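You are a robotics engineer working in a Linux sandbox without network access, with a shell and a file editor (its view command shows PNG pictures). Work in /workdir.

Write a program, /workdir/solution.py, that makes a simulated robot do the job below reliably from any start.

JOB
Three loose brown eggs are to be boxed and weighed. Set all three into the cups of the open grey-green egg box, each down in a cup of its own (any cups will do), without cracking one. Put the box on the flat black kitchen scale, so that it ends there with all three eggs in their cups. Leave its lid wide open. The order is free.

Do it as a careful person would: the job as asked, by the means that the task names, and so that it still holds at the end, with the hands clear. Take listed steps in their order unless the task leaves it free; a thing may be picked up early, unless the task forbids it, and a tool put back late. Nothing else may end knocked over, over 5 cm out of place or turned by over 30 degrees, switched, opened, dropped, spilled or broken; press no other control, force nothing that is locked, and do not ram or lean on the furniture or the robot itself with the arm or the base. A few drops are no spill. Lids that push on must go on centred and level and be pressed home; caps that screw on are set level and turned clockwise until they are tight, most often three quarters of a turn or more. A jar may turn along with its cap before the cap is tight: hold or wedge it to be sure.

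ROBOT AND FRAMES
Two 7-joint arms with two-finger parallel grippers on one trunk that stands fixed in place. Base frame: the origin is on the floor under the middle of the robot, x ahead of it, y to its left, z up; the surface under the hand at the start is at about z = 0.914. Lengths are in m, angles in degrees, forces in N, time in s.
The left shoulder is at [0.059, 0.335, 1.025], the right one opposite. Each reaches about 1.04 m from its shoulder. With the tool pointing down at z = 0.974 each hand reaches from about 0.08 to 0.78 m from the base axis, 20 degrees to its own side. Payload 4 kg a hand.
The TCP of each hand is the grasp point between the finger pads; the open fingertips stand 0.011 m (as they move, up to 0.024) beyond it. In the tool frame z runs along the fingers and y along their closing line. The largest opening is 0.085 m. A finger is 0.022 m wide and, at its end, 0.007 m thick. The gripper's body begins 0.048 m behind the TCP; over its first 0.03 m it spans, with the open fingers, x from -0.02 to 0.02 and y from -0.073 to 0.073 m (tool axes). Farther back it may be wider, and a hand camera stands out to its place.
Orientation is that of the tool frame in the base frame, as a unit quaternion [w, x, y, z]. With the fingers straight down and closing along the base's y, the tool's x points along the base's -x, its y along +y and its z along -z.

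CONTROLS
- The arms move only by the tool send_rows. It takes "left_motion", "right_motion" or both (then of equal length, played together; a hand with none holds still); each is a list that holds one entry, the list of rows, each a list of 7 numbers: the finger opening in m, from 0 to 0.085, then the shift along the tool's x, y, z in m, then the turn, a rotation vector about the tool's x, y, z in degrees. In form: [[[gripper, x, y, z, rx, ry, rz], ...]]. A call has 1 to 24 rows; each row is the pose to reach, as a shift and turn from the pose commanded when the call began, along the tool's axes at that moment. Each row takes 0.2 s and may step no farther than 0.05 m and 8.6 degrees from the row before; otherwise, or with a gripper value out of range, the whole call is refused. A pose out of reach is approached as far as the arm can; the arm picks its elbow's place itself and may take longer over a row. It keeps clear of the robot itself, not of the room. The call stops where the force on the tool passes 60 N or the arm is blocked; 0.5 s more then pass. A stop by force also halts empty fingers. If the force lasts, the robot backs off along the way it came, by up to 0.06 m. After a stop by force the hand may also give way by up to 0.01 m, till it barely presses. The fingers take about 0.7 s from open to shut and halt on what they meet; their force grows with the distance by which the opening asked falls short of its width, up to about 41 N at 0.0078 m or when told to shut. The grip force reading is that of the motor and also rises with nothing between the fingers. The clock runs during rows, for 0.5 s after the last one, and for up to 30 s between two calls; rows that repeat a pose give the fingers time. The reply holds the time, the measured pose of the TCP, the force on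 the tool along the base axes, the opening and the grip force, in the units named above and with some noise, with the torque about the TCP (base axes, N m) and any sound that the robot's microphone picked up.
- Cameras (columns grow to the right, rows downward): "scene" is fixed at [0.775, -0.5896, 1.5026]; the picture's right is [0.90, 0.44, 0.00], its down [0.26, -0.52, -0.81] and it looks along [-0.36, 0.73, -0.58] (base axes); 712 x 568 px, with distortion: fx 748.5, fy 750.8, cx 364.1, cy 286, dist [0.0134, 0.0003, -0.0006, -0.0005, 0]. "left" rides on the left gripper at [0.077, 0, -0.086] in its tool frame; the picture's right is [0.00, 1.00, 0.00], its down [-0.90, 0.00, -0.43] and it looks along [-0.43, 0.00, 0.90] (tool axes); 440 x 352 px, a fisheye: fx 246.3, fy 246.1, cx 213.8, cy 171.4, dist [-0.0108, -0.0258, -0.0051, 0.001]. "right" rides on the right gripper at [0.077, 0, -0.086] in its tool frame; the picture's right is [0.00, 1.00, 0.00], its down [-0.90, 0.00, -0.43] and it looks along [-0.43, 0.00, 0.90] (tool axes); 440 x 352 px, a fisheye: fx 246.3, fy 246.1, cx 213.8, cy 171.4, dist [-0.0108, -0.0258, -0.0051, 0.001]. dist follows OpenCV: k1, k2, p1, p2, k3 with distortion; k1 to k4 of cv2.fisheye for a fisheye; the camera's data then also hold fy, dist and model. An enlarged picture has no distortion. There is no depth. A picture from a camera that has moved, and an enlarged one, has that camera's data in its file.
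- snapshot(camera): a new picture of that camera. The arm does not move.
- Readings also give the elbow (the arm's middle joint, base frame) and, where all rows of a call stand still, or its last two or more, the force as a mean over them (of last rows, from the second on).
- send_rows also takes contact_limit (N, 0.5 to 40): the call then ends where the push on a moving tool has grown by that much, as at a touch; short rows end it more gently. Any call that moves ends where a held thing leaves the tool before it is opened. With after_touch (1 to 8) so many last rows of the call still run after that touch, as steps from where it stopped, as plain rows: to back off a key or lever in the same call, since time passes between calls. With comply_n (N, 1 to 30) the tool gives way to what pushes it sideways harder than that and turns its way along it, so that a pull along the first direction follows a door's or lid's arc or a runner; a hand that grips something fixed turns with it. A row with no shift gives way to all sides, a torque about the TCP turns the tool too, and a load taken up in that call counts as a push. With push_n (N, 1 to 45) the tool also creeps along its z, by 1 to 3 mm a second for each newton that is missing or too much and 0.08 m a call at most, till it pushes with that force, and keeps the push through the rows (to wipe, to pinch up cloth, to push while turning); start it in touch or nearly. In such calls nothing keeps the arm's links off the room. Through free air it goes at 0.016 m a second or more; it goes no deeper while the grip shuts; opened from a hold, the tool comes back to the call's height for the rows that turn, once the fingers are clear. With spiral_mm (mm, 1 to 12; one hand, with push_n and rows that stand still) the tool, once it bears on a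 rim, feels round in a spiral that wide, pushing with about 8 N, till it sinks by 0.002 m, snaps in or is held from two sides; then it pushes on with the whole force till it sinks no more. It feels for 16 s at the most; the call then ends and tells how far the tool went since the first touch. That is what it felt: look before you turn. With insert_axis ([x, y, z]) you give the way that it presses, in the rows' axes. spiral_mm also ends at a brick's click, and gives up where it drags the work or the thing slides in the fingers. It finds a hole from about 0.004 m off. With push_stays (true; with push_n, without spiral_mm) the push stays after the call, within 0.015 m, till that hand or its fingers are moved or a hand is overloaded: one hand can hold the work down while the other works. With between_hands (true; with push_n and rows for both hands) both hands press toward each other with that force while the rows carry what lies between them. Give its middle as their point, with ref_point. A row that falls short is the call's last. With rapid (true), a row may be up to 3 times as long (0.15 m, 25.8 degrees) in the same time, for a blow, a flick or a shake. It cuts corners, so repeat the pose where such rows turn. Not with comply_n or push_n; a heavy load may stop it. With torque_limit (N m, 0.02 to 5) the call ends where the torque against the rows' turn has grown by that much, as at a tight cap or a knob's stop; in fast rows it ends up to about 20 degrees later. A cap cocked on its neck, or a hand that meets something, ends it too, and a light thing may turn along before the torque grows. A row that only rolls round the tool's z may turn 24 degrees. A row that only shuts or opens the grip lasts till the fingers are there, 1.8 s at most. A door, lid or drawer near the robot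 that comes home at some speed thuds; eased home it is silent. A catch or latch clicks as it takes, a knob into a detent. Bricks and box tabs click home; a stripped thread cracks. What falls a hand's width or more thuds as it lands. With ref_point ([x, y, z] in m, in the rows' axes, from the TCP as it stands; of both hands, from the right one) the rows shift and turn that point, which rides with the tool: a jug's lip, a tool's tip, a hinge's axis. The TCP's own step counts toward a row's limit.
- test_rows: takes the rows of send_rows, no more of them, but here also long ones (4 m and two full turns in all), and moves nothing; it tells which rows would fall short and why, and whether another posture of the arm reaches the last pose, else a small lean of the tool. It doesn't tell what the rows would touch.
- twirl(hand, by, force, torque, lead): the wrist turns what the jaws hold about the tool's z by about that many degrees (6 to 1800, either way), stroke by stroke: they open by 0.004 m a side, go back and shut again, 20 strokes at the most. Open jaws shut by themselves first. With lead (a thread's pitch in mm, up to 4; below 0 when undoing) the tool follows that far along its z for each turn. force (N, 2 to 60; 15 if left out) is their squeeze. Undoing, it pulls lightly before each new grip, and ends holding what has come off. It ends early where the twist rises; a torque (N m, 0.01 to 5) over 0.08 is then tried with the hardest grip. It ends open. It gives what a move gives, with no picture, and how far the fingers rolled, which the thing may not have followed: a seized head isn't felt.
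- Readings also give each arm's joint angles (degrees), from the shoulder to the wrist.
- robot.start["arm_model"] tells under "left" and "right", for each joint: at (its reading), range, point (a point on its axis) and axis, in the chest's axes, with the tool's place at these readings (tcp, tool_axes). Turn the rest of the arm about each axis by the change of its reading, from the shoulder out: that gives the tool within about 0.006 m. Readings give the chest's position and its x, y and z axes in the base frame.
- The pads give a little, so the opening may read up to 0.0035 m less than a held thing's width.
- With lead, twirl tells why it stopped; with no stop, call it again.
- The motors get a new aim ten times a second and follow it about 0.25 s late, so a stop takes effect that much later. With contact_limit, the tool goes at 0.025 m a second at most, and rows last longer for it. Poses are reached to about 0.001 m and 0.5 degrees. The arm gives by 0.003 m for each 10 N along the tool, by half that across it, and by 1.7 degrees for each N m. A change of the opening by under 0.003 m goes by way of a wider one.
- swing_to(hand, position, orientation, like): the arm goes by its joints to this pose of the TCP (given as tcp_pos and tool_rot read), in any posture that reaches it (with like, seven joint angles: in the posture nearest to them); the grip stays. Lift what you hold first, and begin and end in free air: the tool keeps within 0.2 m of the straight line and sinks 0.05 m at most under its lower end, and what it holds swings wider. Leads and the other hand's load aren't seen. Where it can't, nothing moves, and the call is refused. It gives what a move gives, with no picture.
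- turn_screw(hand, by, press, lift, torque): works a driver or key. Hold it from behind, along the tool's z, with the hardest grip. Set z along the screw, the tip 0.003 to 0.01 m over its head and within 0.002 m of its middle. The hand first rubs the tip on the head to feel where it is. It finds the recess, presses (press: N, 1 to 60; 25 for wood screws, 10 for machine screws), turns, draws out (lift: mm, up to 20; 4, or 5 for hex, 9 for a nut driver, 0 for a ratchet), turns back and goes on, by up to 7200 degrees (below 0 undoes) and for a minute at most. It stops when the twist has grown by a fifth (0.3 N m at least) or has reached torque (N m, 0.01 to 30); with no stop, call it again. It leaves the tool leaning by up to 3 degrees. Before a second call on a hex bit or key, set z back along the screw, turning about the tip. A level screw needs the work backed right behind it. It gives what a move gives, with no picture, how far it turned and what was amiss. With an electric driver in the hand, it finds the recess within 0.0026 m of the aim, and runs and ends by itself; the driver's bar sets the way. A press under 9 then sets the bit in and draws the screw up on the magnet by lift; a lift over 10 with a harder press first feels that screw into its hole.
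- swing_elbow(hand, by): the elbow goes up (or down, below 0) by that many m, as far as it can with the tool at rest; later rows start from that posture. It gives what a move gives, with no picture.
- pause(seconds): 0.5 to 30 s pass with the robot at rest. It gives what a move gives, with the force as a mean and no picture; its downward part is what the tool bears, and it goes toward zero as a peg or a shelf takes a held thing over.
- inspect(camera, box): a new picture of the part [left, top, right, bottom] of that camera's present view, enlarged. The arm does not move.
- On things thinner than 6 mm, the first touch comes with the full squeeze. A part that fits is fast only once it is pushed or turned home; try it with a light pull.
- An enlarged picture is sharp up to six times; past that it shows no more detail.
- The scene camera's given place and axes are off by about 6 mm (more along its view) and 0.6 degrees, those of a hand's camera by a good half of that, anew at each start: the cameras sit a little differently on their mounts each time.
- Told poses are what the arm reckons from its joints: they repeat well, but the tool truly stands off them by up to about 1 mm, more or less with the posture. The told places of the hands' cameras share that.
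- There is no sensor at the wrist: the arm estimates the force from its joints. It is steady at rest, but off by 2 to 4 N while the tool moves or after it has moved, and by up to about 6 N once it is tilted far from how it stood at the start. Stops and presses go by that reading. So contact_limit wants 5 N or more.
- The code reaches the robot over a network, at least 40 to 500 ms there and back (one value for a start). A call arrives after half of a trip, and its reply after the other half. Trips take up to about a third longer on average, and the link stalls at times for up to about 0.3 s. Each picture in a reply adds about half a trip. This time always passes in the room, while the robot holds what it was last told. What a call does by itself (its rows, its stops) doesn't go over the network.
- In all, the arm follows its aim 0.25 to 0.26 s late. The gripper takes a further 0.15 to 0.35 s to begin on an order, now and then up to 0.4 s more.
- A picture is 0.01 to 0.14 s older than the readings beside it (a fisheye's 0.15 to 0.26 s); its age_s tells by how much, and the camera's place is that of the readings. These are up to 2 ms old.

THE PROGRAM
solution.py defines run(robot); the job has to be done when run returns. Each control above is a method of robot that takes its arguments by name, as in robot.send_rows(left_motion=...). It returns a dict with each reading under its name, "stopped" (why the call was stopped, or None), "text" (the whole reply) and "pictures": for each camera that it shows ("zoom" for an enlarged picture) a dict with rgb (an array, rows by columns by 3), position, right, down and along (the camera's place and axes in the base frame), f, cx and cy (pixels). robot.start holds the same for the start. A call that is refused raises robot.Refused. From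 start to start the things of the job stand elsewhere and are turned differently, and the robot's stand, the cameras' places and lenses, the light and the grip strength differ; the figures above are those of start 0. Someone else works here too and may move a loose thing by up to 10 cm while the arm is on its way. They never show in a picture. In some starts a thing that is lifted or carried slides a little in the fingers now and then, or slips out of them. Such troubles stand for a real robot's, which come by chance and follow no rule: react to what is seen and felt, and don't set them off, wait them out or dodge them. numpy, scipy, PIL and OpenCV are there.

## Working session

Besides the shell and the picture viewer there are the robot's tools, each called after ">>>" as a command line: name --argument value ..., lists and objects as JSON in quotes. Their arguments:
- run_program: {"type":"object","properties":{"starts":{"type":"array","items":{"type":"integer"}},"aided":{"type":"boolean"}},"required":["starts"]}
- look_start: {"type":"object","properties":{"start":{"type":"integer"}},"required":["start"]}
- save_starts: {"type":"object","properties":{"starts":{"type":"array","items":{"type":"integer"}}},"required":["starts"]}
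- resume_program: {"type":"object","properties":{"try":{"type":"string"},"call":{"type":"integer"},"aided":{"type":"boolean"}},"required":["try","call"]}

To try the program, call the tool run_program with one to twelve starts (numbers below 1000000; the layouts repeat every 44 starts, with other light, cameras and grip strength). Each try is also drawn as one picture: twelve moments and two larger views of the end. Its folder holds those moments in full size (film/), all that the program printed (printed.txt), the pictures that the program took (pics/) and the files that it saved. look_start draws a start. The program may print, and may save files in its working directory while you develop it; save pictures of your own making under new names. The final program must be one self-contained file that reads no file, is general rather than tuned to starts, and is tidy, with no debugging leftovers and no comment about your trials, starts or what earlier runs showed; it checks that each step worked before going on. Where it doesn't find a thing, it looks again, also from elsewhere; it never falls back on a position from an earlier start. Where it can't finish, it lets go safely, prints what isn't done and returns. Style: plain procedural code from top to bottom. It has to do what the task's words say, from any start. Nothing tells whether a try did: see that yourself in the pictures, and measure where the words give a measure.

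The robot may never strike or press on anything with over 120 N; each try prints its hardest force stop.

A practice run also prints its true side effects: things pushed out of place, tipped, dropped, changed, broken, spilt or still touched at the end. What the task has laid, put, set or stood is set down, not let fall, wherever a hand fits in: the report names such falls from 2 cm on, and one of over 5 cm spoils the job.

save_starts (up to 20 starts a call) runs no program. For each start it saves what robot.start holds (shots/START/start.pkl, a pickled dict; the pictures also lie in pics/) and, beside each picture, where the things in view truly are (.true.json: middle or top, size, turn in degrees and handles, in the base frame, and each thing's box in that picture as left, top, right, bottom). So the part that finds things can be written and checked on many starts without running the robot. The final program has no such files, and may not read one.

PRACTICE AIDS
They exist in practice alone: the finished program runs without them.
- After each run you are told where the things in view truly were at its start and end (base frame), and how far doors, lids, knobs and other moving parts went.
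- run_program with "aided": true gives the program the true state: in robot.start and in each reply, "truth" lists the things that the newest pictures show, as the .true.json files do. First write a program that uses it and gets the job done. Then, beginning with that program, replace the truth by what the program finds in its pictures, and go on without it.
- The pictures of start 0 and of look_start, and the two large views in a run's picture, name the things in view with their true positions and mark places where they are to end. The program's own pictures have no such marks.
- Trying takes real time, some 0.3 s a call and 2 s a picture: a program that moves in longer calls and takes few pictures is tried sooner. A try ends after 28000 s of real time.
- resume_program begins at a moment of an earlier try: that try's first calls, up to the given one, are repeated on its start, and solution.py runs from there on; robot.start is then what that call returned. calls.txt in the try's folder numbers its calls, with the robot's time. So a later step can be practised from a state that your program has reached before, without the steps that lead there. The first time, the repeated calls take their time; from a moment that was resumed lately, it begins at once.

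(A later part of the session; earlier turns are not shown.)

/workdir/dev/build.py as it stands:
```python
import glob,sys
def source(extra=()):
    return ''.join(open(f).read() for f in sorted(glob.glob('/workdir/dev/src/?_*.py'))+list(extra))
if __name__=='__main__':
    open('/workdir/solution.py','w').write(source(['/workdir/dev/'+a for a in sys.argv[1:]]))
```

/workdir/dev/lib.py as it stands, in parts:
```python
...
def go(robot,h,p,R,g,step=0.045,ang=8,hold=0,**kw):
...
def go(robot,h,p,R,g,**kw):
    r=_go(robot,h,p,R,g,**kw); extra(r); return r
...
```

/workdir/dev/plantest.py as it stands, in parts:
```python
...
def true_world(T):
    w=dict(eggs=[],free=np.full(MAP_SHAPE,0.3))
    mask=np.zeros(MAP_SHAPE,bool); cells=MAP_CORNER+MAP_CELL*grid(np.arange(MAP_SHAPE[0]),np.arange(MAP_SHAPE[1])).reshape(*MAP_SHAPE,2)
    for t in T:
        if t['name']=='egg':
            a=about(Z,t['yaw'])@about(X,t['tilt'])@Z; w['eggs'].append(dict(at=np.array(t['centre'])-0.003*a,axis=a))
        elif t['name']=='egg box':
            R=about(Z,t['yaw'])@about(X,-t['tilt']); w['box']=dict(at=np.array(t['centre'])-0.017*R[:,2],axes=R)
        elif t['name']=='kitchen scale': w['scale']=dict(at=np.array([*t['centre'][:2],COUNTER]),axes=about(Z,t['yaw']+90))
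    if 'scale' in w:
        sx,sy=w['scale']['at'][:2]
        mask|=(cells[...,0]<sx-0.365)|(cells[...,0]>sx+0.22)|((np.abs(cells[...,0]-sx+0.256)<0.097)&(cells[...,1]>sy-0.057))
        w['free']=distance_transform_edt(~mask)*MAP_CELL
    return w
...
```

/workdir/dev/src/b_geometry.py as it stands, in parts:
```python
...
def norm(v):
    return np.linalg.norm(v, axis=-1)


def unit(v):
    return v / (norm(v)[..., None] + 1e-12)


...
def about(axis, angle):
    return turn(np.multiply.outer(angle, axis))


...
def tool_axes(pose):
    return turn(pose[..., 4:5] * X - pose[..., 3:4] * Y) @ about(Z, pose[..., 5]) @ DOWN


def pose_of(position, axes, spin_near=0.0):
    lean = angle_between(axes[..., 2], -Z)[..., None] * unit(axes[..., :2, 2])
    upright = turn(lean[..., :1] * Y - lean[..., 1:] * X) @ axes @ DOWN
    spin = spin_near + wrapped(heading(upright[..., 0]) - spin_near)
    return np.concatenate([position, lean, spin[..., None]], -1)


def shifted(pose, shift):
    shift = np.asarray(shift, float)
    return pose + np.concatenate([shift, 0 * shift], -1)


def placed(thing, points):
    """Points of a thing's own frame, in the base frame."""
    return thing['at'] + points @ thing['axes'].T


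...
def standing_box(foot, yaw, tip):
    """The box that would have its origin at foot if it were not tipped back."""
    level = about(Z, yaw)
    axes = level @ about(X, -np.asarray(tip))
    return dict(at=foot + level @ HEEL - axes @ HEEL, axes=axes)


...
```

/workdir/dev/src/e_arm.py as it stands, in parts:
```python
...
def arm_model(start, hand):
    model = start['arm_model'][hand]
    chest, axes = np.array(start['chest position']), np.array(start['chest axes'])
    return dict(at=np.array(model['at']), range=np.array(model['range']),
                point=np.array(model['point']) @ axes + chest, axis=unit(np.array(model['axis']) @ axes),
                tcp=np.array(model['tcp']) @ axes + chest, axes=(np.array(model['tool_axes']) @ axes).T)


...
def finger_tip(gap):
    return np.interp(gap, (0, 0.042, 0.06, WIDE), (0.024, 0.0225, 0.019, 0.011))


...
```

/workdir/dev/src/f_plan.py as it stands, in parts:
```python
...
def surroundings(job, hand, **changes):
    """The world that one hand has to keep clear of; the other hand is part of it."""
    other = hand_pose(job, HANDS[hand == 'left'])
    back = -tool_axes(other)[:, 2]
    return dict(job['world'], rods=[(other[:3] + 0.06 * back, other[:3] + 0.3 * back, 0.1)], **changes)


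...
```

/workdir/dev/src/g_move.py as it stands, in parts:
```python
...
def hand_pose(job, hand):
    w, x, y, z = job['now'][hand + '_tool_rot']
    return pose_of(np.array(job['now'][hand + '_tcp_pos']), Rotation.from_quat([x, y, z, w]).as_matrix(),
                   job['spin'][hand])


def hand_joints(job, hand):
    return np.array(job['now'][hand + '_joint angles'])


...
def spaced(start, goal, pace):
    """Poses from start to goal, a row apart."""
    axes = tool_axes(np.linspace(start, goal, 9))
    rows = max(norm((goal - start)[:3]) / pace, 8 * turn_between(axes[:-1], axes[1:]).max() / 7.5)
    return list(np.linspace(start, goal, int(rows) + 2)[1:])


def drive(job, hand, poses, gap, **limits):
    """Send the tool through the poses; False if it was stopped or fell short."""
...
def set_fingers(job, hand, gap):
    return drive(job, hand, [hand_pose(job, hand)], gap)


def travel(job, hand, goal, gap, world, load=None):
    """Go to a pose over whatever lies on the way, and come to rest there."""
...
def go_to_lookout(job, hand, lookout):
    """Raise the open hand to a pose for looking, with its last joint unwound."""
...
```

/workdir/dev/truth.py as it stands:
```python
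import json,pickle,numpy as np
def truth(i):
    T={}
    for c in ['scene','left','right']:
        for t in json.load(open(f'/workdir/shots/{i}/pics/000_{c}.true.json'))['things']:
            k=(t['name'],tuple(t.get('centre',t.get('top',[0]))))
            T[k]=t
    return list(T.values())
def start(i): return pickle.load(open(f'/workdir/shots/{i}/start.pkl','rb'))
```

```bash
cd /workdir/dev; export OMP_NUM_THREADS=1; time python plantest.py $(seq 0 43)
```

```text
0 n3 Bl1.5(18/8,0s)l8y-15 El5.6(36/46,0s) El1.9(36/46,0s) El3.8(44/46,0s)
1 n3 HOMEleft 7 Bl1.9(22/16,0s)l16y-30 El2.7(28/38,0s) El1.5(10/10,0s) El5.4(44/42,0s)
2 n3 Bl1.9(18/8,0s)l8y45 El1.6(10/10,0s) El2.7(44/34,0s) Err1.9(10/10,0s) El3.5(36/46,0s)
3 n3 Bl2.0(18/13,0s)l8y75 El2.5(10/10,0s) Err1.2(10/10,1s) El2.4(36/37,0s) El9.5(28/38,1s)
4 n3 HOMEright 9 Bl1.9(22/16,0s)l16y-45 El2.9(20/46,0s) El1.9(20/20,0s) El7.0(44/39,0s)
5 n3 Brr3.9(8/2,0s)l8y-15 Bl3.1(8/24,0s)l24y-0 El1.5(36/42,0s) El4.7(44/42,0s) El3.1(20/20,0s)
6 incomplete
7 incomplete
8 n3 HOMEleft 5 Brr1.3(18/13,0s)l8y-30 Bl1.8(0/16,0s)l16y-15 El2.6(28/38,0s) El1.4(10/10,0s) Err1.0(0/0,0s) El2.6(28/42,0s)
9 incomplete
10 n3 Bl1.7(0/6,0s)l16y-15 El1.1(0/0,0s) El2.0(36/42,0s) El4.9(44/39,0s)
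11 n3 Brr0.8(16/10,0s)l0y-45 Bl1.9(0/16,0s)l16y0 El3.5(20/47,0s) El1.9(10/10,0s) Err0.7(0/0,1s) El3.3(28/42,0s)
12 incomplete
13 incomplete
14 n3 Bl2.6(26/24,0s)l24y15 El2.4(10/10,0s) El1.6(36/46,0s) El1.9(28/20,0s)
15 n3 Bl5.9(16/10,0s)l0y120 El2.5(36/46,0s) El1.9(20/20,0s) Erl6.1(10/10,1s) El3.5(28/47,0s)
16 n3 Bl1.8(18/8,0s)l8y-45 El4.4(20/41,0s) El1.5(10/10,0s) El2.7(36/30,0s)
17 n3 Bl3.9(8/14,0s)l24y-15 El3.5(10/44,0s) El1.4(10/10,0s) Err0.5(0/0,1s) El2.4(28/42,0s)
18 n3 Brr5.5(16/22,0s)l32y-30 Bl1.9(0/16,0s)l16y-0 El2.7(28/47,0s) El1.8(20/20,0s) Err1.0(10/10,0s) El2.0(36/46,0s)
19 incomplete
20 incomplete
21 n3 Brr0.9(16/10,0s)l0y-30 Bl2.3(0/16,0s)l16y-30 El1.9(44/46,0s) El2.0(28/28,0s) El7.0(44/42,0s)
22 incomplete
23 incomplete
24 n3 Brr4.1(29/26,0s)l24y-15 Bl2.8(8/14,0s)l24y-0 El2.4(10/10,0s) El2.0(28/35,0s) Err1.2(0/0,0s) El2.3(36/37,0s)
25 incomplete
26 n3 Brr2.7(29/26,0s)l24y-30 Bl2.1(0/16,0s)l16y-0 El1.5(10/10,0s) El2.1(28/38,0s) El2.4(36/34,0s)
27 incomplete
28 incomplete
29 incomplete
30 n3 Bl2.6(22/16,0s)l16y15 El1.5(10/10,0s) El2.6(44/41,0s) El2.3(36/32,0s)
31 incomplete
32 n3 Bl6.4(35/33,0s)l32y30 El5.6(10/47,0s) El2.1(20/20,0s) El3.7(44/41,0s)
33 n3 Bl3.4(21/18,0s)l8y90 El1.5(10/10,0s) El2.3(10/35,0s) Err0.6(0/0,0s) El3.6(36/46,0s)
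34 n3 Bl1.7(22/16,0s)l16y30 El1.6(10/10,0s) El4.1(10/46,0s) El4.2(44/41,0s)
35 incomplete
36 incomplete
37 n3 Bl0.9(16/0,0s)l0y-15 El1.5(0/0,0s) El2.0(36/42,0s) El6.8(44/42,0s)
38 n3 Bl5.5(16/22,0s)l32y0 El1.6(10/10,0s) El2.8(20/47,0s) El6.7(44/40,0s)
39 incomplete
40 incomplete
41 incomplete
42 n3 Bl4.1(35/33,0s)l32y-30 El1.4(10/10,0s) El3.0(20/44,0s) El5.3(44/39,0s)
43 incomplete
real	0m22.455s
user	0m21.491s
sys	0m0.927s
```

```bash
cd /workdir/dev; python - <<'EOF'
from truth import *
for i in [6,7,9,12,13,19,20,22,23,25,27,28,29,31,35,36,39,40,41,43]:
    print(i,[t['name'] for t in truth(i)])
EOF
```

```text
6 ['egg', 'egg box', 'egg', 'egg', 'kitchen scale pan', 'trivet', 'tea towel']
7 ['egg', 'egg box', 'egg', 'egg', 'kitchen scale pan', 'egg box lid', 'tea towel', 'kitchen scale tare button', 'skimmer', 'raw chicken nugget', 'raw chicken nugget']
9 ['egg', 'egg box', 'egg', 'egg', 'kitchen scale pan', 'tea towel', 'kitchen scale tare button']
12 ['egg', 'egg box', 'egg', 'egg', 'kitchen scale pan', 'tea towel', 'kitchen scale tare button']
13 ['egg', 'egg box', 'egg', 'egg', 'kitchen scale pan', 'egg box lid', 'trivet', 'tea towel', 'skimmer', 'raw chicken nugget', 'raw chicken nugget']
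19 ['egg', 'egg box', 'egg', 'egg', 'kitchen scale pan', 'tea towel', 'kitchen scale tare button']
20 ['egg', 'egg box', 'egg', 'egg', 'kitchen scale pan', 'tea towel', 'kitchen scale tare button', 'egg box lid', 'skimmer', 'raw chicken nugget', 'raw chicken nugget']
22 ['egg', 'egg box', 'egg', 'egg', 'kitchen scale pan', 'tea towel', 'kitchen scale tare button']
23 ['egg', 'egg box', 'egg', 'egg', 'kitchen scale pan', 'tea towel', 'kitchen scale tare button', 'egg box lid']
25 ['egg', 'egg box', 'egg', 'egg', 'kitchen scale pan', 'egg box lid', 'tea towel']
27 ['egg', 'egg box', 'egg', 'egg', 'kitchen scale pan', 'trivet', 'tea towel']
28 ['egg', 'egg box', 'egg', 'egg', 'kitchen scale pan', 'trivet', 'tea towel', 'egg box lid']
29 ['egg', 'egg box', 'egg', 'egg', 'kitchen scale pan', 'trivet', 'tea towel']
31 ['egg', 'egg box', 'egg', 'egg', 'kitchen scale pan', 'egg box lid', 'tea towel', 'kitchen scale tare button']
35 ['egg', 'egg box', 'egg', 'egg', 'kitchen scale pan', 'egg box lid', 'tea towel', 'kitchen scale tare button', 'skimmer']
36 ['egg', 'egg box', 'egg', 'egg', 'kitchen scale pan', 'tea towel', 'kitchen scale tare button', 'egg box lid']
39 ['egg', 'egg box', 'egg', 'egg', 'kitchen scale pan', 'tea towel', 'egg box lid', 'kitchen scale tare button']
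40 ['egg', 'egg box', 'egg', 'egg', 'kitchen scale pan', 'trivet', 'tea towel']
41 ['egg', 'egg box', 'egg', 'egg', 'kitchen scale pan', 'tea towel', 'kitchen scale tare button', 'skimmer', 'raw chicken nugget', 'raw chicken nugget']
43 ['egg', 'egg box', 'egg', 'egg', 'kitchen scale pan', 'egg box lid', 'tea towel', 'kitchen scale tare button']
```

```bash
cd /workdir/dev; python - <<'EOF'
s=open('plantest.py').read()
s=s.replace("""elif t['name']=='kitchen scale': w['scale']=dict(at=np.array([*t['centre'][:2],COUNTER]),axes=about(Z,t['yaw']+90))""","""elif t['name']=='kitchen scale pan': R=about(Z,t['yaw']+90); w['scale']=dict(at=np.array(t['top'])-R@PAN,axes=R)""")
open('plantest.py','w').write(s)
EOF
export OMP_NUM_THREADS=1; python plantest.py 6 7 9 12 13 19 20 22 23 25 27 28 29 31 35 36 39 40 41 43; python plantest.py 3 4 37
```

```text
6 n3 Brr2.0(0/6,0s)l16y-30 Bl3.0(0/16,0s)l16y0 El1.7(20/20,0s) El5.9(20/41,0s) Err0.6(0/0,0s) El3.8(36/46,0s)
7 n3 Bl1.4(18/8,0s)l8y-45 El1.3(10/10,0s) El4.1(20/37,0s) Err0.9(0/0,1s) El2.7(36/37,0s)
9 n3 Bl4.8(16/22,0s)l32y0 El1.8(36/42,0s) El1.8(20/20,0s) El2.6(28/42,0s)
12 n3 Brr5.0(8/14,0s)l24y-15 Bl3.0(0/16,0s)l16y-0 El1.7(20/20,0s) El2.9(44/41,0s) Err1.5(28/28,1s) El2.4(28/38,0s)
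13 n3 Bl1.6(22/19,0s)l16y-45 El1.1(0/0,0s) El1.7(36/42,0s) El6.6(44/40,0s)
19 n3 Bl4.4(35/33,0s)l32y30 El2.4(10/10,0s) El1.6(36/42,0s) El3.9(36/46,0s)
20 n3 Bl5.6(16/22,0s)l32y0 El1.6(10/10,0s) El2.0(36/46,0s) El4.3(28/39,0s)
22 n3 Brr10.3(16/22,0s)l32y-0 Bl4.7(16/22,0s)l32y-0 El1.7(20/20,0s) El5.0(44/46,0s) El6.6(44/39,0s)
23 n3 Bl5.5(16/22,0s)l32y-15 El2.1(28/38,0s) El2.6(0/12,0s) Err1.2(10/10,0s) El2.4(36/37,0s)
25 n3 HOMEleft 5 HOMEright 10 Bl2.3(22/16,0s)l16y60 El1.4(10/10,0s) Err1.1(0/0,1s) El2.4(36/46,0s) Err3.5(44/44,0s) HOME! El3.5(36/42,0s)
27 n3 Brr7.2(16/22,0s)l32y-30 Bl2.7(0/16,0s)l16y0 El2.0(20/20,0s) El1.9(36/42,0s) El5.8(44/42,0s)
28 n3 Bl3.2(29/24,0s)l24y45 El1.6(10/10,0s) El3.1(44/38,0s) Err1.5(44/44,0s) El3.4(36/42,0s)
29 n3 Bl3.7(29/24,0s)l24y30 El1.5(10/10,0s) El1.8(36/46,0s) El6.0(36/31,0s)
31 n3 Bl2.3(22/16,0s)l16y-60 El1.8(36/42,0s) El2.5(20/32,0s) El6.8(44/42,0s)
35 n3 Bl2.9(24/18,0s)l8y255 El1.4(10/10,0s) El3.4(10/44,0s) El3.6(36/46,0s)
36 n3 Bl3.8(24/18,0s)l8y120 El2.2(20/20,0s) El1.6(36/42,0s) El6.7(44/40,0s)
39 n3 Bl1.4(18/8,0s)l8y30 El1.7(10/10,0s) El1.8(36/42,0s) El5.8(44/40,0s)
40 n3 Erl5.1(20/20,1s) STUCK
41 n3 Brr2.7(29/26,0s)l24y-30 Bl2.3(0/16,0s)l16y15 El1.2(10/10,0s) El5.5(44/35,0s) El5.9(44/42,0s)
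43 n3 Bl1.6(18/8,0s)l8y-45 El2.5(36/42,0s) El1.8(20/20,0s) El2.2(44/29,0s)
[ 22. -17. -11.  93.   2.  69.  -9.] [-141.   28. -158.   96.   20.   75.  -15.]
Bl [ 0.498 -0.129  0.927] grip [  0.497  -0.117   0.965   6.399 -16.655 175.126] 0.4 place [  0.723   0.238   0.979   5.195 -11.677 165.701] (array([0.723, 0.23 , 0.932]), np.float64(-15.000000000000002), np.float64(9.999999999955023))
El [ 0.342 -0.002  0.938] [0. 0. 1.] grip [  0.341  -0.      0.951   5.     -8.66  120.   ] 1.3 gap 0.059 place [  0.666   0.219   0.991  10.     -0.    180.   ] 0 [ 0. -0.  1.] 2.5
Err [ 0.49  -0.411  0.933] [ 0.68  0.73 -0.09] grip [   0.491   -0.409    0.946   -4.695   -8.829 -132.992] 0.7 gap 0.059 place [   0.452   -0.047    0.948   -9.511    3.09  -212.992] None [ 0.84 -0.54 -0.09] 1.2
El [ 0.45  -0.047  0.935] [ 0.84 -0.54 -0.09] grip [  0.444  -0.042   0.945  30.192 -19.607 -33.   ] 1.2 gap 0.059 place [  0.759   0.196   0.992  32.043 -18.5   150.   ] 2 [-0.18  0.1  -0.98] 2.4
El [0.75  0.119 0.934] [ 0.47  0.86 -0.21] grip [ 0.745  0.115  0.948 19.45  20.142 79.967] 6.9 gap 0.056 place [  0.68    0.276   0.992  -0.    -38.187  90.   ] 3 [ 0.2   0.2  -0.96] 9.5
3 n3 Bl2.0(18/13,0s)l8y75 El2.5(10/10,0s) Err1.2(10/10,1s) El2.4(36/37,0s) El9.5(28/38,1s)
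[ 22. -17. -11.  93.   2.  69.  -9.] [ 38. -28.  17.  97.  20.  77. -19.]
Bl [ 0.438 -0.089  0.927] grip [  0.433  -0.1     0.965  17.983  13.487 170.737] 1.3 place [  0.72    0.227   0.972  11.314  11.314 225.   ] (array([0.723, 0.23 , 0.932]), np.float64(-135.0), np.float64(-5.262578857039446e-15))
El [0.35  0.142 0.934] [-0.49  0.85 -0.21] grip [  0.353   0.139   0.946 -10.     17.321 120.   ] 1.9 gap 0.059 place [  0.663   0.216   0.991  39.837 -23.    150.   ] 2 [-0.18  0.1  -0.98] 2.9
El [0.646 0.044 0.938] [0. 0. 1.] grip [  0.642   0.043   0.95   19.319   5.176 195.   ] 0.6 gap 0.059 place [  0.738   0.28    0.992  14.142  14.142 225.   ] 0 [-0.  0.  1.] 1.9
El [ 0.48  -0.474  0.933] [-0.17  0.98 -0.09] grip [  0.478  -0.465   0.943   7.641 -43.332 100.   ] 3.9 gap 0.059 place [  0.736   0.217   0.991  27.577 -27.577 315.   ] 4 [ 0.15 -0.15  0.98] 7.0
4 n3 HOMEright 9 Bl1.9(22/16,0s)l16y-45 El2.9(20/46,0s) El1.9(20/20,0s) El7.0(44/39,0s)
[ 11. -18. -17.  92.  -3.  69.  -4.] [-38. -25. -11.  97. -20.  77.  26.]
Bl [0.537 0.016 0.927] grip [  0.53    0.007   0.966   9.851  12.608 142.   ] 0.4 place [  0.673   0.23    0.972   0.     -0.    255.   ] (array([0.673, 0.23 , 0.932]), np.float64(-105.0), np.float64(5.804750103455959e-11))
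El [ 0.321 -0.162  0.938] [0. 0. 1.] grip [  0.321  -0.162   0.951   0.      0.    150.   ] 0.6 gap 0.059 place [  0.636   0.188   0.99    0.      0.    210.   ] 2 [0. 0. 1.] 1.5
El [ 0.739 -0.013  0.934] [ 0.97 -0.12 -0.21] grip [ 0.731 -0.012  0.944 35.732 -4.387 -7.   ] 1.2 gap 0.059 place [  0.66    0.293   0.991  10.87  -40.569 105.   ] 0 [ 0.  0. -1.] 2.0
El [ 0.662 -0.223  0.933] [-0.55  0.82 -0.14] grip [  0.657  -0.216   0.943  24.604 -36.478 304.   ] 2.7 gap 0.059 place [  0.703   0.27    0.991  40.569  10.87  195.   ] 3 [0.2  0.05 0.98] 6.8
37 n3 Bl0.9(16/0,0s)l0y-15 El1.5(0/0,0s) El2.0(36/42,0s) El6.8(44/42,0s)
```

```bash
cd /workdir/dev; python plantest.py 40 22 27; python - <<'EOF'
from truth import *
import numpy as np
for i in (40,22,27,18,12,9,20,23,38,32,42,19):
    print(i,[(t['name'],t.get('centre',t.get('top')),t.get('yaw'),t.get('tilt')) for t in truth(i) if t['name'] in ('egg box','kitchen scale pan')])
print(np.array([[start(i)[h+'_joint angles'] for h in('left','right')] for i in range(44)]).reshape(44,14).round().astype(int))
EOF
```

```text
[ 24. -17. -11.  93.   3.  69. -10.] [-75. -30. -21.  96. -38.  89.  47.]
Erl [0.66  0.124 0.934] [-0.89  0.41 -0.21] grip [   0.657    0.119    0.949    8.452   18.126 -200.842] 4.5 gap 0.055 place [  0.514   0.048   0.951 -14.142 -14.142 -40.842] None [ 0.69 -0.69 -0.21] 5.1
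40 n3 Erl5.1(20/20,1s) STUCK
[ 28. -17.  -8.  93.   4.  69. -12.] [ -6. -25.   1.  97.  -4.  73.   8.]
Brr [ 0.702 -0.073  0.927] grip [   0.728   -0.1      0.959   15.939   -1.394 -185.   ] 4.8 place [   0.685   -0.032    0.956   22.      -0.    -180.   ] (array([ 0.66      , -0.00656126,  0.914     ]), np.float64(-90.00000000000001), np.float64(10.000000000058757))
Bl [ 0.662 -0.007  0.925] grip [  0.69    0.018   0.957  16.     -0.    180.   ] 4.6 place [  0.798   0.205   0.974  22.     -0.    180.   ] (array([0.773, 0.18 , 0.932]), np.float64(-90.00000000000001), np.float64(10.000000000058762))
El [ 0.58  -0.043  0.938] [0. 0. 1.] grip [  0.577  -0.04    0.95   14.142 -14.142 135.   ] 0.4 gap 0.059 place [  0.744   0.231   0.992  19.319  -5.176 165.   ] 0 [-0. -0.  1.] 1.7
El [ 0.542 -0.121  0.934] [-0.27  0.94 -0.21] grip [  0.539  -0.112   0.943  12.128 -42.296 286.   ] 2.6 gap 0.059 place [  0.791   0.132   0.991  44.433 -11.906 165.   ] 5 [ 0.2  -0.05  0.98] 5.0
El [ 0.613 -0.265  0.933] [-0.99  0.05 -0.09] grip [ 0.604 -0.265  0.943 43.94  -2.303 -3.   ] 2.5 gap 0.059 place [  0.791   0.23    0.991  39.     -0.    180.   ] 3 [0.21 0.   0.98] 6.6
22 n3 Brr10.3(16/22,0s)l32y-0 Bl4.7(16/22,0s)l32y-0 El1.7(20/20,0s) El5.0(44/46,0s) El6.6(44/39,0s)
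[ 15. -17. -15.  92.  -1.  69.  -6.] [-142.   27. -158.   96.   19.   75.  -15.]
Brr [ 0.751 -0.174  0.927] grip [   0.75    -0.212    0.959   10.497  -12.075 -229.   ] 6.3 place [   0.549   -0.041    0.956   19.053  -11.    -210.   ] (array([ 0.54   , -0.00654,  0.914  ]), np.float64(-120.00000000000001), np.float64(10.000000000058686))
Bl [ 0.541 -0.007  0.925] grip [   0.581   -0.001    0.958   -0.       0.    -210.   ] 1.6 place [   0.794    0.255    0.972   16.      -0.    -180.   ] (array([0.773, 0.23 , 0.932]), np.float64(-90.0), np.float64(5.811755298301137e-11))
El [ 0.411 -0.01   0.938] [0. 0. 1.] grip [   0.407   -0.01     0.95    20.       0.    -180.   ] 0.6 gap 0.059 place [   0.744    0.179    0.992   19.319    5.176 -165.   ] 2 [0. 0. 1.] 2.0
El [0.664 0.078 0.934] [ 0.95 -0.24 -0.21] grip [   0.657    0.08     0.944   34.931   -8.709 -374.   ] 1.1 gap 0.059 place [   0.742    0.286    0.991   29.698  -29.698 -225.   ] 0 [ 0.  0. -1.] 1.9
El [ 0.632 -0.353  0.933] [-0.79  0.6  -0.14] grip [   0.625   -0.347    0.943   35.14   -26.48  -217.   ] 2.7 gap 0.059 place [ 0.791  0.23   0.991 42.     0.     0.   ] 4 [0.21 0.   0.98] 5.8
27 n3 Brr7.2(16/22,0s)l32y-30 Bl2.7(0/16,0s)l16y0 El2.0(20/20,0s) El1.9(36/42,0s) El5.8(44/42,0s)
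40 [('egg box', [0.793, -0.148, 0.943], -57.0, 16), ('kitchen scale pan', [0.773, 0.23, 0.932], -90.0, None)]
22 [('egg box', [0.707, -0.073, 0.943], -95.0, 16), ('kitchen scale pan', [0.773, 0.18, 0.932], -90.0, None)]
27 [('egg box', [0.754, -0.178, 0.943], -139.0, 16), ('kitchen scale pan', [0.773, 0.23, 0.932], -90.0, None)]
18 [('egg box', [0.752, -0.21, 0.943], -50.0, 16), ('kitchen scale pan', [0.723, 0.23, 0.932], -90.0, None)]
12 [('egg box', [0.726, -0.207, 0.943], -96.0, 16), ('kitchen scale pan', [0.773, 0.18, 0.932], -90.0, None)]
9 [('egg box', [0.701, 0.036, 0.943], -121.0, 16), ('kitchen scale pan', [0.723, 0.28, 0.932], -90.0, None)]
20 [('egg box', [0.645, -0.112, 0.943], -117.0, 16), ('kitchen scale pan', [0.723, 0.28, 0.932], -90.0, None)]
23 [('egg box', [0.656, -0.093, 0.943], -128.0, 16), ('kitchen scale pan', [0.773, 0.23, 0.932], -90.0, None)]
38 [('egg box', [0.661, -0.09, 0.943], -110.0, 16), ('kitchen scale pan', [0.723, 0.23, 0.932], -90.0, None)]
32 [('egg box', [0.783, -0.165, 0.943], 9.0, 16), ('kitchen scale pan', [0.723, 0.23, 0.932], -90.0, None)]
42 [('egg box', [0.629, -0.071, 0.943], -172.0, 16), ('kitchen scale pan', [0.673, 0.23, 0.932], -90.0, None)]
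19 [('egg box', [0.705, -0.127, 0.943], -59.0, 16), ('kitchen scale pan', [0.723, 0.23, 0.932], -90.0, None)]
[[  -8   14  -40   77    9   92  149    0   15  -34   74    8   93  148]
 [  36   33  -10   32    6  115  139  -56   29 -105   88   28   99  134]
 [  26    9  -12   70    2  102  142  -54   19  -93   78   20  102  145]
 [  32    9   -7   79    1   92  142  -53   29 -103   87   28   99  133]
 [  31   11  -10   77    2   92  140   99   -9   61   74    8  110  144]
 [  26   24  -13   60    5   97  142  123  -34   78   82   35  103  142]
 [  -4    6   39   76   -4  100 -138   31    1    1   77    0  102  151]
 [  33    8   -3   77    0   95  144  -45   24  -90   83   24   96  138]
 [  38   34   -2   28    1  118  141  121  -29   71   90   28  100  133]
 [  29    0    0   76    0  104  152   35   10   -3   79    1   92  142]
 [  38   15   -5   63    1  102  138  -28   14  -61   75   12   98  149]
 [   3   15  -30   74    8   93  148  -13   12  -42   79    8   92  151]
 [  33   14  -10   74    2   93  137   76   -5   44   80    4  104  149]
 [ -11    6   30   73   -3  102 -139  -52   22  -94   86   22   95  140]
 [  36   11   -3   77    0   92  141  -44   21  -88   79   22   99  140]
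 [ -15   15  -50   77   12   93  147   -6   15  -39   76    9   93  148]
 [   4   15  -28   74    7   93  149  -35   12  -64   83   11   92  152]
 [  40   12    0   75    0   92  140   30    0    1   80    0  100  151]
 [  32   10   -7   78    1   92  141   30    0    2   77    0  103  151]
 [  38   14   -3   65    1  102  139   31    2    1   79    0  100  150]
 [  30    8   -7   72    1  100  144  -41   24  -88   82   25   96  136]
 [  29   24   -8   60    3   97  144   99  -12   74   79   12  104  158]
 [  35   10   -2   64    0  106  143   29    1   -1   78    0  100  150]
 [  34    9   -4   76    0   95  142  -51   23  -94   85   23   96  140]
 [  40   14   -2   73    0   93  138  112  -23   71   87   22  100  141]
 [  41   20   -2   44    1  116  137  101  -13   57   78   12  109  139]
 [   4   10  -20   80    3   92  156  -12   13  -43   78    9   92  150]
 [ -27    5   10   85   -1   91 -142  -47   21  -89   79   21  100  141]
 [ -18    4   19   85   -2   91 -143   30    1    1   75    0  104  151]
 [ -14    5   28   74   -3  101 -138   41   -1   14   72    0  109  153]
 [  39   10    1   78    0   92  142  -33   13  -64   82   12   92  150]
 [  30    4   -2   74    0  102  148    0   16  -36   73   10   93  146]
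 [  36   12   -4   69    1  100  141  -30   16  -65   80   15   93  146]
 [  33    6   -1   78    0   96  145   31    2    0   80    0   98  149]
 [   0   17  -36   72   10   94  145  -11   14  -43   77   10   92  148]
 [  27    8  -11   71    2  101  143  -32   15  -65   81   13   92  148]
 [  28   10  -11   68    2  102  142   55   -3   26   80    1  102  152]
 [  26    2   -4   75    0  103  150   -4   16  -39   75   10   93  147]
 [  37   10   -1   78    0   92  142   30    1    1   74    0  105  151]
 [  31    2    0   79    0   99  149   33    7   -2   71    0  102  145]
 [ -21    4   17   85   -1   91 -142  -31   13  -63   76   12   98  150]
 [  34    7   -1   76    0   98  145  -37   15  -71   82   14   93  148]
 [ -18   19  -59   76   16   94  141   14    3  -18   81    1   97  148]
 [  29    0    0   82    0   98  151   34    9   -4   80    0   92  142]]
```

```bash
cd /workdir/dev && cat > exp1.py <<'EOF'


def T(job, name, near=None):
    L = [t for t in job['now']['truth'] if t['name'] == name]
    if near is not None: L.sort(key=lambda t: norm(np.array(t['centre']) - near))
    return L[0] if L else None


def tbox(job):
    t = T(job, 'egg box'); R = about(Z, t['yaw']) @ about(X, -t['tilt'])
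    return dict(at=np.array(t['centre']) - 0.017 * R[:, 2], axes=R)


def rep(job, h, tag):
    t = T(job, 'egg box'); l = T(job, 'egg box lid'); p = hand_pose(job, h)
    c = tool_axes(p).T @ (np.array(t['centre']) - p[:3])
    print('   ', tag, t['centre'], t['yaw'], t['tilt'], 'lid', l and l['now'], l and l['centre'], 'in tool', c.round(4), 'gap', job['now'][h + '_finger_gap'], job['now'][h + '_grasp_force'], job['now'][h + '_wrist_force'], job['now']['stopped'], job['now']['clock'])


def grasp(job, h, a, b, lean, depth, spin):
    box = tbox(job)
    wall, closing = (CUPS[a] + CUPS[b]) / 2, unit(CUPS[b] - CUPS[a])
    axes = box['axes'] @ about(closing, lean) @ np.column_stack([np.cross(Z, closing), closing, -Z]) @ about(Z, spin)
    pose = pose_of(placed(box, wall - (depth - 0.010) * Z) - (finger_tip(0.028) - 0.010) * axes[:, 2], axes, job['spin'][h])
    print('GRASP', a, b, lean, depth, pose.round(3))
    w = surroundings(job, h, box=box)
    print(travel(job, h, shifted(pose, -0.05 * axes[:, 2]), 0.028, w))
    go(job, h, pose, 0.028, 0.012); rep(job, h, 'in')
    set_fingers(job, h, 0.0); rep(job, h, 'shut')
    return pose


def lift_and_back(job, h, pose):
    up = shifted(pose, (-0.01, 0, 0.05))
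    drive(job, h, spaced(pose, up, 0.015) + [up] * 3, 0.0); rep(job, h, 'up')
    job['robot'].snapshot(camera=h)
    a = up + (-0.03, 0, 0, 0, 0, 25)
    drive(job, h, spaced(up, a, 0.028) + spaced(a, up, 0.028) + [up] * 3, 0.0); rep(job, h, 'waved')
    go(job, h, pose, 0.0, 0.012); rep(job, h, 'down')
    set_fingers(job, h, 0.028)
    go(job, h, shifted(pose, -0.05 * tool_axes(pose)[:, 2]), 0.028); rep(job, h, 'off')


def run(robot):
    np.set_printoptions(suppress=True, linewidth=200)
    s = robot.start
    job = dict(robot=robot, now=s, arms={h: arm_model(s, h) for h in HANDS}, spin=dict(left=0., right=0.), gap=dict(left=WIDE, right=WIDE))
    job['world'] = dict(eggs=[], box=None, scale=dict(at=np.array([0.755, 0.23, COUNTER]), axes=np.eye(3)), free=np.full(MAP_SHAPE, 0.3))
    for h in HANDS:
        go_to_lookout(job, h, LOOKOUTS[h]); print(hand_pose(job, h).round(3), hand_joints(job, h), job['now']['clock'])
    for c in ('left', 'right', 'scene'):
        robot.snapshot(camera=c)
    job['now'] = robot.pause(seconds=0.5)
    print([(t['name'], t.get('centre')) for t in job['now']['truth'] if t['name'] == 'egg'])
    h = 'right'
    pose = grasp(job, h, 4, 5, 42, 0.016, 180)
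    up = shifted(pose, (-0.02, 0, 0.05))
    drive(job, h, spaced(pose, up, 0.015) + [up] * 3, 0.0); rep(job, h, 'up')
    robot.snapshot(camera=h); robot.snapshot(camera='scene')
    dest = shifted(pose, (-0.21, -0.03, 0))
    go(job, h, shifted(dest, 0.05 * Z), 0.0); rep(job, h, 'over')
    go(job, h, dest, 0.0, 0.012); rep(job, h, 'down')
    set_fingers(job, h, 0.028)
    go(job, h, shifted(dest, -0.05 * tool_axes(dest)[:, 2]), 0.028); rep(job, h, 'off')
    for a, b, lean, depth in ((4, 5, 32, 0.016), (4, 5, 24, 0.016), (1, 2, 24, 0.020), (1, 4, 32, 0.016), (1, 4, -20, 0.016)):
        lift_and_back(job, h, grasp(job, h, a, b, lean, depth, 180))
EOF
python build.py exp1.py; python - <<'EOF'
import sys; sys.path.insert(0,'/workdir/dev')
from build import source
exec(source())
from truth import *
print([(t['name'],t.get('centre')) for t in truth(40)])
box=standing_box(np.array([0.79,-0.148,0.914]),-57,16)
for a,b,lean in((4,5,42),(1,4,32),(1,4,-20)):
    closing=unit(CUPS[b]-CUPS[a])
    axes = box['axes'] @ about(closing, lean) @ np.column_stack([np.cross(Z, closing), closing, -Z]) @ about(Z, 180)
    print(np.linalg.det(axes),pose_of(np.zeros(3),axes).round(), axes[:,0].round(2))
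EOF
```

```text
[('egg', [0.657, 0.125, 0.933]), ('egg box', [0.793, -0.148, 0.943]), ('egg', [0.531, -0.158, 0.941]), ('egg', [0.479, -0.402, 0.933]), ('kitchen scale pan', None), ('trivet', [0.54, 0.62, 0.923]), ('tea towel', [0.499, 0.31, 0.917])]
0.9999999999600007 [ 0.  0.  0. 22. 14. 33.] [-0.75 -0.49 -0.44]
0.9999999999600007 [  0.   0.   0. -30.  19. 118.] [ 0.34 -0.79 -0.51]
0.9999999999600008 [  0.   0.   0.  -2. -25. 126.] [ 0.59 -0.74  0.33]
```

```bash
cd /workdir/dev && python - <<'EOF'
s=open('exp1.py').read()
s=s.replace("grasp(job, h, 4, 5, 42, 0.016, 180)","grasp(job, h, 4, 5, 42, 0.016, 0)").replace("(-0.21, -0.03, 0)","(-0.16, 0.09, 0)")
s=s[:s.index("    for a, b, lean, depth in")]+'''    for a, b, lean, depth in ((4, 5, 32, 0.016), (4, 5, 24, 0.016), (1, 2, 24, 0.020)):
        lift_and_back(job, h, grasp(job, h, a, b, lean, depth, 0))
    go_to_lookout(job, h, LOOKOUTS[h])
    for a, b, lean, depth in ((1, 4, -32, 0.016), (1, 4, -22, 0.016)):
        lift_and_back(job, 'left', grasp(job, 'left', a, b, lean, depth, 180))
'''
open('exp1.py','w').write(s)
EOF
python build.py exp1.py
```

```text
(no output)
```

>>> run_program --starts '[40]' --aided true

```text
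start 40: the program ran to its end; ended at 118 s after 64 calls; force stops 0; side effects: eggs doesn't lie flat; picture: runs/010_start40/film.png
truly, at the start (base frame, m): egg middle [0.657, 0.125, 0.933], turned -115.0 degrees; egg box middle [0.793, -0.148, 0.943], turned -57.0 degrees; egg middle [0.531, -0.158, 0.941], turned -103.0 degrees; egg middle [0.479, -0.402, 0.933], turned 90.0 degrees; kitchen scale pan top [0.773, 0.23, 0.932], turned -90.0 degrees; trivet middle [0.54, 0.62, 0.923], turned -90.0 degrees; tea towel middle [0.499, 0.31, 0.917], its own corners [[0.404, 0.172, 0.915], [0.41, 0.171, 0.917], [0.41, 0.181, 0.918], [0.407, 0.182, 0.919]], 26% lying open
truly, at the end (base frame, m): egg middle [0.657, 0.125, 0.933], turned -115.0 degrees; egg box middle [0.608, -0.002, 0.943], turned -77.0 degrees; egg middle [0.531, -0.158, 0.941], turned -103.0 degrees; egg middle [0.479, -0.402, 0.933], turned 90.0 degrees; kitchen scale pan top [0.773, 0.23, 0.932], turned -90.0 degrees; egg box lid middle [0.719, 0.024, 0.935], turned to 150.0 degrees (shut 0.0, open 150.0); kitchen scale tare button middle [0.669, 0.175, 0.933], slid to -0.0 (shut 0.0, open 0.002); kitchen scale middle [0.755, 0.23, 0.923], turned -90.0 degrees; tea towel middle [0.499, 0.31, 0.917], its own corners [[0.404, 0.172, 0.915], [0.41, 0.171, 0.917], [0.41, 0.181, 0.918], [0.407, 0.182, 0.919]], 26% lying open; dip dish middle [1.03, -0.05, 0.929], turned -90.0 degrees
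truly, parts that move: kitchen scale tare button slides from 0 (shut) to 2 (open) mm: -0 at the start, -0 to -0 on the way, -0 at the end; egg box lid turns from 0 (shut) to 150 (open) degrees: 150 at the start, 124.6 to 150 on the way, 150 at the end; dial turns from 0 (shut) to 355 (open) degrees: 0 at the start, 0 to 0 on the way, 0 at the end; tomato ketchup bottle flip lid turns from 0 (shut) to 150 (open) degrees: -0 at the start, -0 to -0 on the way, -0 at the end
150.0 [0.71, 0.022, 0.985] in tool [ 0.0209 -0.0253  0.0287] gap 0.0183 20.4 [1.1, -0.7, 1.3] None 72.7
    waved [0.598, -0.001, 0.993] -78.0 16 lid 150.0 [0.709, 0.023, 0.985] in tool [ 0.0205 -0.0258  0.0291] gap 0.0183 20.2 [-0.5, 1.2, 2.0] None 76.0
    down [0.608, -0.002, 0.943] -77.0 16 lid 150.0 [0.719, 0.023, 0.936] in tool [ 0.0206 -0.0249  0.0289] gap 0.0183 20.6 [1.3, -0.1, 2.3] None 77.8
    off [0.608, -0.001, 0.943] -77.0 16 lid 150.0 [0.719, 0.023, 0.935] in tool [ 0.0201 -0.0267  0.0798] gap 0.0285 0.0 [0.2, 1.2, 0.3] None 80.6
GRASP 1 4 -32 0.016 [   0.612    0.007    0.964   -6.634  -34.766 -252.385]
True
    in [0.608, -0.001, 0.943] -77.0 16 lid 150.0 [0.719, 0.023, 0.935] in tool [-0.0062 -0.0001  0.022 ] gap 0.0285 0.1 [0.4, 1.1, 0.5] None 91.1
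    shut [0.608, -0.001, 0.943] -77.0 16 lid 150.0 [0.719, 0.024, 0.936] in tool [-0.006   0.      0.0224] gap 0.016 20.9 [-0.1, 0.9, 0.3] None 92.6
    up [0.597, -0.001, 0.992] -77.0 16 lid 150.0 [0.708, 0.025, 0.985] in tool [-0.006   0.0002  0.0227] gap 0.016 21.0 [1.0, 0.1, 0.2] None 94.8
    waved [0.598, -0.001, 0.993] -77.0 15 lid 150.0 [0.709, 0.025, 0.986] in tool [-0.0057  0.0001  0.0221] gap 0.016 20.2 [-0.6, 0.5, 0.2] None 98.2
    down [0.608, -0.001, 0.943] -77.0 15 lid 150.0 [0.719, 0.024, 0.936] in tool [-0.0057  0.0001  0.0221] gap 0.016 21.0 [0.3, 1.3, 1.7] None 99.9
    off [0.608, -0.001, 0.943] -77.0 16 lid 150.0 [0.719, 0.024, 0.935] in tool [-0.0058 -0.0001  0.0721] gap 0.0277 0.0 [-0.1, -0.4, -0.9] None 102.5
GRASP 1 4 -22 0.016 [   0.613    0.005    0.965   -9.797  -25.125 -253.87 ]
True
    in [0.608, -0.001, 0.943] -77.0 16 lid 150.0 [0.719, 0.024, 0.935] in tool [-0.0038 -0.0007  0.0233] gap 0.0277 0.0 [0.2, 1.1, 0.3] None 106.1
    shut [0.607, -0.001, 0.943] -77.0 16 lid 150.0 [0.718, 0.024, 0.935] in tool [-0.0038  0.0005  0.0235] gap 0.016 21.0 [0.1, 0.8, 0.5] None 107.5
    up [0.598, -0.002, 0.992] -77.0 15 lid 150.0 [0.708, 0.023, 0.986] in tool [-0.0037 -0.0004  0.0236] gap 0.016 21.3 [0.8, 0.2, -0.3] None 109.7
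    waved [0.598, -0.001, 0.993] -77.0 15 lid 150.0 [0.709, 0.024, 0.986] in tool [-0.0037 -0.0001  0.0228] gap 0.016 20.3 [-0.4, 0.0, 0.5] None 113.1
    down [0.608, -0.002, 0.943] -77.0 15 lid 150.0 [0.719, 0.023, 0.936] in tool [-0.0035  0.0001  0.023 ] gap 0.016 20.7 [-0.2, -0.1, 2.1] None 115.1
    off [0.608, -0.002, 0.943] -77.0 16 lid 150.0 [0.719, 0.024, 0.935] in tool [-0.0024  0.0006  0.0738] gap 0.0277 0.0 [-0.1, -0.2, 0.8] None 117.9
```

```bash
cd /workdir; cat runs/010_start40/printed.txt | cut -c1-230; ls runs/010_start40/pics
```

```text
[   0.36     0.13     1.25    31.867  -15.442 -205.097] [ 23.4 -17.  -10.2  92.7   2.   68.8  -9.1] 7.7
[   0.36    -0.35     1.25    34.913   -0.466 -180.   ] [-73.  -30.3 -20.9  96.2 -37.1  88.   45.8] 14.8
[('egg', [0.657, 0.125, 0.933]), ('egg', [0.531, -0.158, 0.941]), ('egg', [0.479, -0.402, 0.933])]
GRASP 4 5 42 0.016 [   0.824   -0.157    0.958   21.805   14.161 -147.   ]
True
    in [0.771, -0.082, 0.943] -86.0 16 lid 150.0 [0.884, -0.074, 0.935] in tool [-0.0118 -0.093   0.0211] gap 0.0296 1.4 [-6.4, -0.5, 11.7] None 24.2
    shut [0.776, -0.095, 0.96] -83.0 26 lid 128.3 [0.889, -0.081, 0.961] in tool [-0.0078 -0.0817  0.0007] gap 0.0117 20.4 [1.1, -0.8, 8.7] None 25.5
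    up [0.743, -0.096, 0.972] -74.0 22 lid 150.0 [0.851, -0.067, 0.952] in tool [-0.0289 -0.0823  0.0183] gap 0.0097 21.4 [0.5, 0.8, 0.9] None 27.7
    over [0.604, -0.009, 0.979] -74.0 21 lid 150.0 [0.712, 0.02, 0.961] in tool [-0.0291 -0.0828  0.0192] gap 0.0097 21.0 [1.0, 0.2, 0.6] None 30.4
    down [0.607, -0.025, 0.968] -70.0 32 lid 124.6 [0.715, 0.013, 0.971] in tool [-0.0224 -0.0697 -0.0144] gap 0.0 11.3 [2.0, -0.3, 10.4] None 32.2
    off [0.609, -0.003, 0.943] -77.0 16 lid 150.0 [0.719, 0.022, 0.935] in tool [-0.0124 -0.0807  0.0515] gap 0.0281 0.2 [-0.7, -0.4, -0.4] None 35.7
GRASP 4 5 32 0.016 [   0.637   -0.022    0.959   15.59     3.599 -167.   ]
True
    in [0.609, -0.003, 0.943] -77.0 16 lid 150.0 [0.719, 0.022, 0.935] in tool [-0.0267 -0.0248  0.0085] gap 0.0281 0.1 [-0.3, 1.7, 0.3] None 39.5
    shut [0.608, -0.002, 0.943] -77.0 16 lid 150.0 [0.719, 0.023, 0.935] in tool [-0.0274 -0.026   0.0082] gap 0.0175 20.8 [-0.3, 1.8, 0.0] None 40.9
    up [0.598, -0.003, 0.993] -77.0 16 lid 150.0 [0.709, 0.023, 0.985] in tool [-0.0275 -0.0252  0.0079] gap 0.0175 20.6 [-0.1, 1.4, 1.0] None 43.1
    waved [0.598, -0.003, 0.994] -77.0 16 lid 150.0 [0.709, 0.023, 0.985] in tool [-0.0274 -0.0258  0.0075] gap 0.0175 20.6 [-0.1, 1.7, 1.2] None 46.4
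    down [0.608, -0.003, 0.944] -77.0 16 lid 150.0 [0.718, 0.022, 0.936] in tool [-0.0269 -0.0251  0.0081] gap 0.0175 21.0 [-0.5, 1.2, -1.4] None 48.2
    off [0.608, -0.003, 0.943] -77.0 16 lid 150.0 [0.719, 0.022, 0.935] in tool [-0.0283 -0.0255  0.058 ] gap 0.0285 0.0 [-0.5, 1.1, -0.6] None 50.8
GRASP 4 5 24 0.016 [   0.638   -0.022    0.959    7.795    1.8   -167.   ]
True
    in [0.608, -0.003, 0.943] -77.0 16 lid 150.0 [0.719, 0.022, 0.935] in tool [-0.0267 -0.025   0.0123] gap 0.0285 0.1 [0.4, 0.9, 0.3] None 54.3
    shut [0.608, -0.003, 0.943] -77.0 16 lid 150.0 [0.719, 0.022, 0.935] in tool [-0.0269 -0.0252  0.0127] gap 0.0172 20.1 [0.8, 1.2, 0.1] None 55.7
    up [0.598, -0.003, 0.993] -77.0 16 lid 150.0 [0.709, 0.023, 0.985] in tool [-0.0274 -0.0252  0.0122] gap 0.0172 20.5 [1.1, 1.5, 0.9] None 57.9
    waved [0.598, -0.003, 0.993] -77.0 16 lid 150.0 [0.709, 0.023, 0.985] in tool [-0.0269 -0.025   0.0123] gap 0.0172 21.0 [-1.1, 2.1, 0.5] None 61.3
    down [0.608, -0.002, 0.943] -77.0 16 lid 150.0 [0.719, 0.023, 0.936] in tool [-0.0272 -0.0253  0.0128] gap 0.0172 20.7 [0.9, 1.6, 0.4] None 63.1
    off [0.608, -0.002, 0.943] -77.0 16 lid 150.0 [0.719, 0.023, 0.935] in tool [-0.0263 -0.0271  0.0622] gap 0.0281 0.1 [-0.2, 1.7, -0.1] None 65.7
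GRASP 1 2 24 0.02 [   0.59    -0.032    0.969    7.795    1.8   -167.   ]
True
    in [0.608, -0.002, 0.943] -77.0 16 lid 150.0 [0.719, 0.023, 0.935] in tool [ 0.0204 -0.0246  0.0285] gap 0.0281 0.1 [1.3, 1.2, 0.9] None 69.2
    shut [0.608, -0.002, 0.943] -78.0 16 lid 150.0 [0.719, 0.023, 0.935] in tool [ 0.0203 -0.0249  0.0289] gap 0.0183 20.8 [1.5, 1.4, 0.2] None 70.6
    up [0.599, -0.002, 0.993] -78.0 16 lid 150.0 [0.71, 0.022, 0.985] in tool [ 0.0209 -0.0253  0.0287] gap 0.0183 20.4 [1.1, -0.7, 1.3] None 72.7
    waved [0.598, -0.001, 0.993] -78.0 16 lid 150.0 [0.709, 0.023, 0.985] in tool [ 0.0205 -0.0258  0.0291] gap 0.0183 20.2 [-0.5, 1.2, 2.0] None 76.0
    down [0.608, -0.002, 0.943] -77.0 16 lid 150.0 [0.719, 0.023, 0.936] in tool [ 0.0206 -0.0249  0.0289] gap 0.0183 20.6 [1.3, -0.1, 2.3] None 77.8
    off [0.608, -0.001, 0.943] -77.0 16 lid 150.0 [0.719, 0.023, 0.935] in tool [ 0.0201 -0.0267  0.0798] gap 0.0285 0.0 [0.2, 1.2, 0.3] None 80.6
GRASP 1 4 -32 0.016 [   0.612    0.007    0.964   -6.634  -34.766 -252.385]
True
    in [0.608, -0.001, 0.943] -77.0 16 lid 150.0 [0.719, 0.023, 0.935] in tool [-0.0062 -0.0001  0.022 ] gap 0.0285 0.1 [0.4, 1.1, 0.5] None 91.1
    shut [0.608, -0.001, 0.943] -77.0 16 lid 150.0 [0.719, 0.024, 0.936] in tool [-0.006   0.      0.0224] gap 0.016 20.9 [-0.1, 0.9, 0.3] None 92.6
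    up [0.597, -0.001, 0.992] -77.0 16 lid 150.0 [0.708, 0.025, 0.985] in tool [-0.006   0.0002  0.0227] gap 0.016 21.0 [1.0, 0.1, 0.2] None 94.8
    waved [0.598, -0.001, 0.993] -77.0 15 lid 150.0 [0.709, 0.025, 0.986] in tool [-0.0057  0.0001  0.0221] gap 0.016 20.2 [-0.6, 0.5, 0.2] None 98.2
    down [0.608, -0.001, 0.943] -77.0 15 lid 150.0 [0.719, 0.024, 0.936] in tool [-0.0057  0.0001  0.0221] gap 0.016 21.0 [0.3, 1.3, 1.7] None 99.9
    off [0.608, -0.001, 0.943] -77.0 16 lid 150.0 [0.719, 0.024, 0.935] in tool [-0.0058 -0.0001  0.0721] gap 0.0277 0.0 [-0.1, -0.4, -0.9] None 102.5
GRASP 1 4 -22 0.016 [   0.613    0.005    0.965   -9.797  -25.125 -253.87 ]
True
    in [0.608, -0.001, 0.943] -77.0 16 lid 150.0 [0.719, 0.024, 0.935] in tool [-0.0038 -0.0007  0.0233] gap 0.0277 0.0 [0.2, 1.1, 0.3] None 106.1
    shut [0.607, -0.001, 0.943] -77.0 16 lid 150.0 [0.718, 0.024, 0.935] in tool [-0.0038  0.0005  0.0235] gap 0.016 21.0 [0.1, 0.8, 0.5] None 107.5
    up [0.598, -0.002, 0.992] -77.0 15 lid 150.0 [0.708, 0.023, 0.986] in tool [-0.0037 -0.0004  0.0236] gap 0.016 21.3 [0.8, 0.2, -0.3] None 109.7
    waved [0.598, -0.001, 0.993] -77.0 15 lid 150.0 [0.709, 0.024, 0.986] in tool [-0.0037 -0.0001  0.0228] gap 0.016 20.3 [-0.4, 0.0, 0.5] None 113.1
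    down [0.608, -0.002, 0.943] -77.0 15 lid 150.0 [0.719, 0.023, 0.936] in tool [-0.0035  0.0001  0.023 ] gap 0.016 20.7 [-0.2, -0.1, 2.1] None 115.1
    off [0.608, -0.002, 0.943] -77.0 16 lid 150.0 [0.719, 0.024, 0.935] in tool [-0.0024  0.0006  0.0738] gap 0.0277 0.0 [-0.1, -0.2, 0.8] None 117.9
000_left.json
000_left.png
000_right.json
000_right.png
000_scene.json
000_scene.png
007_left.json
007_left.png
008_right.json
008_right.png
009_scene.json
009_scene.png
017_right.json
017_right.png
018_scene.json
018_scene.png
029_right.json
029_right.png
041_right.json
041_right.png
052_right.json
052_right.png
065_left.json
065_left.png
076_left.json
076_left.png
```

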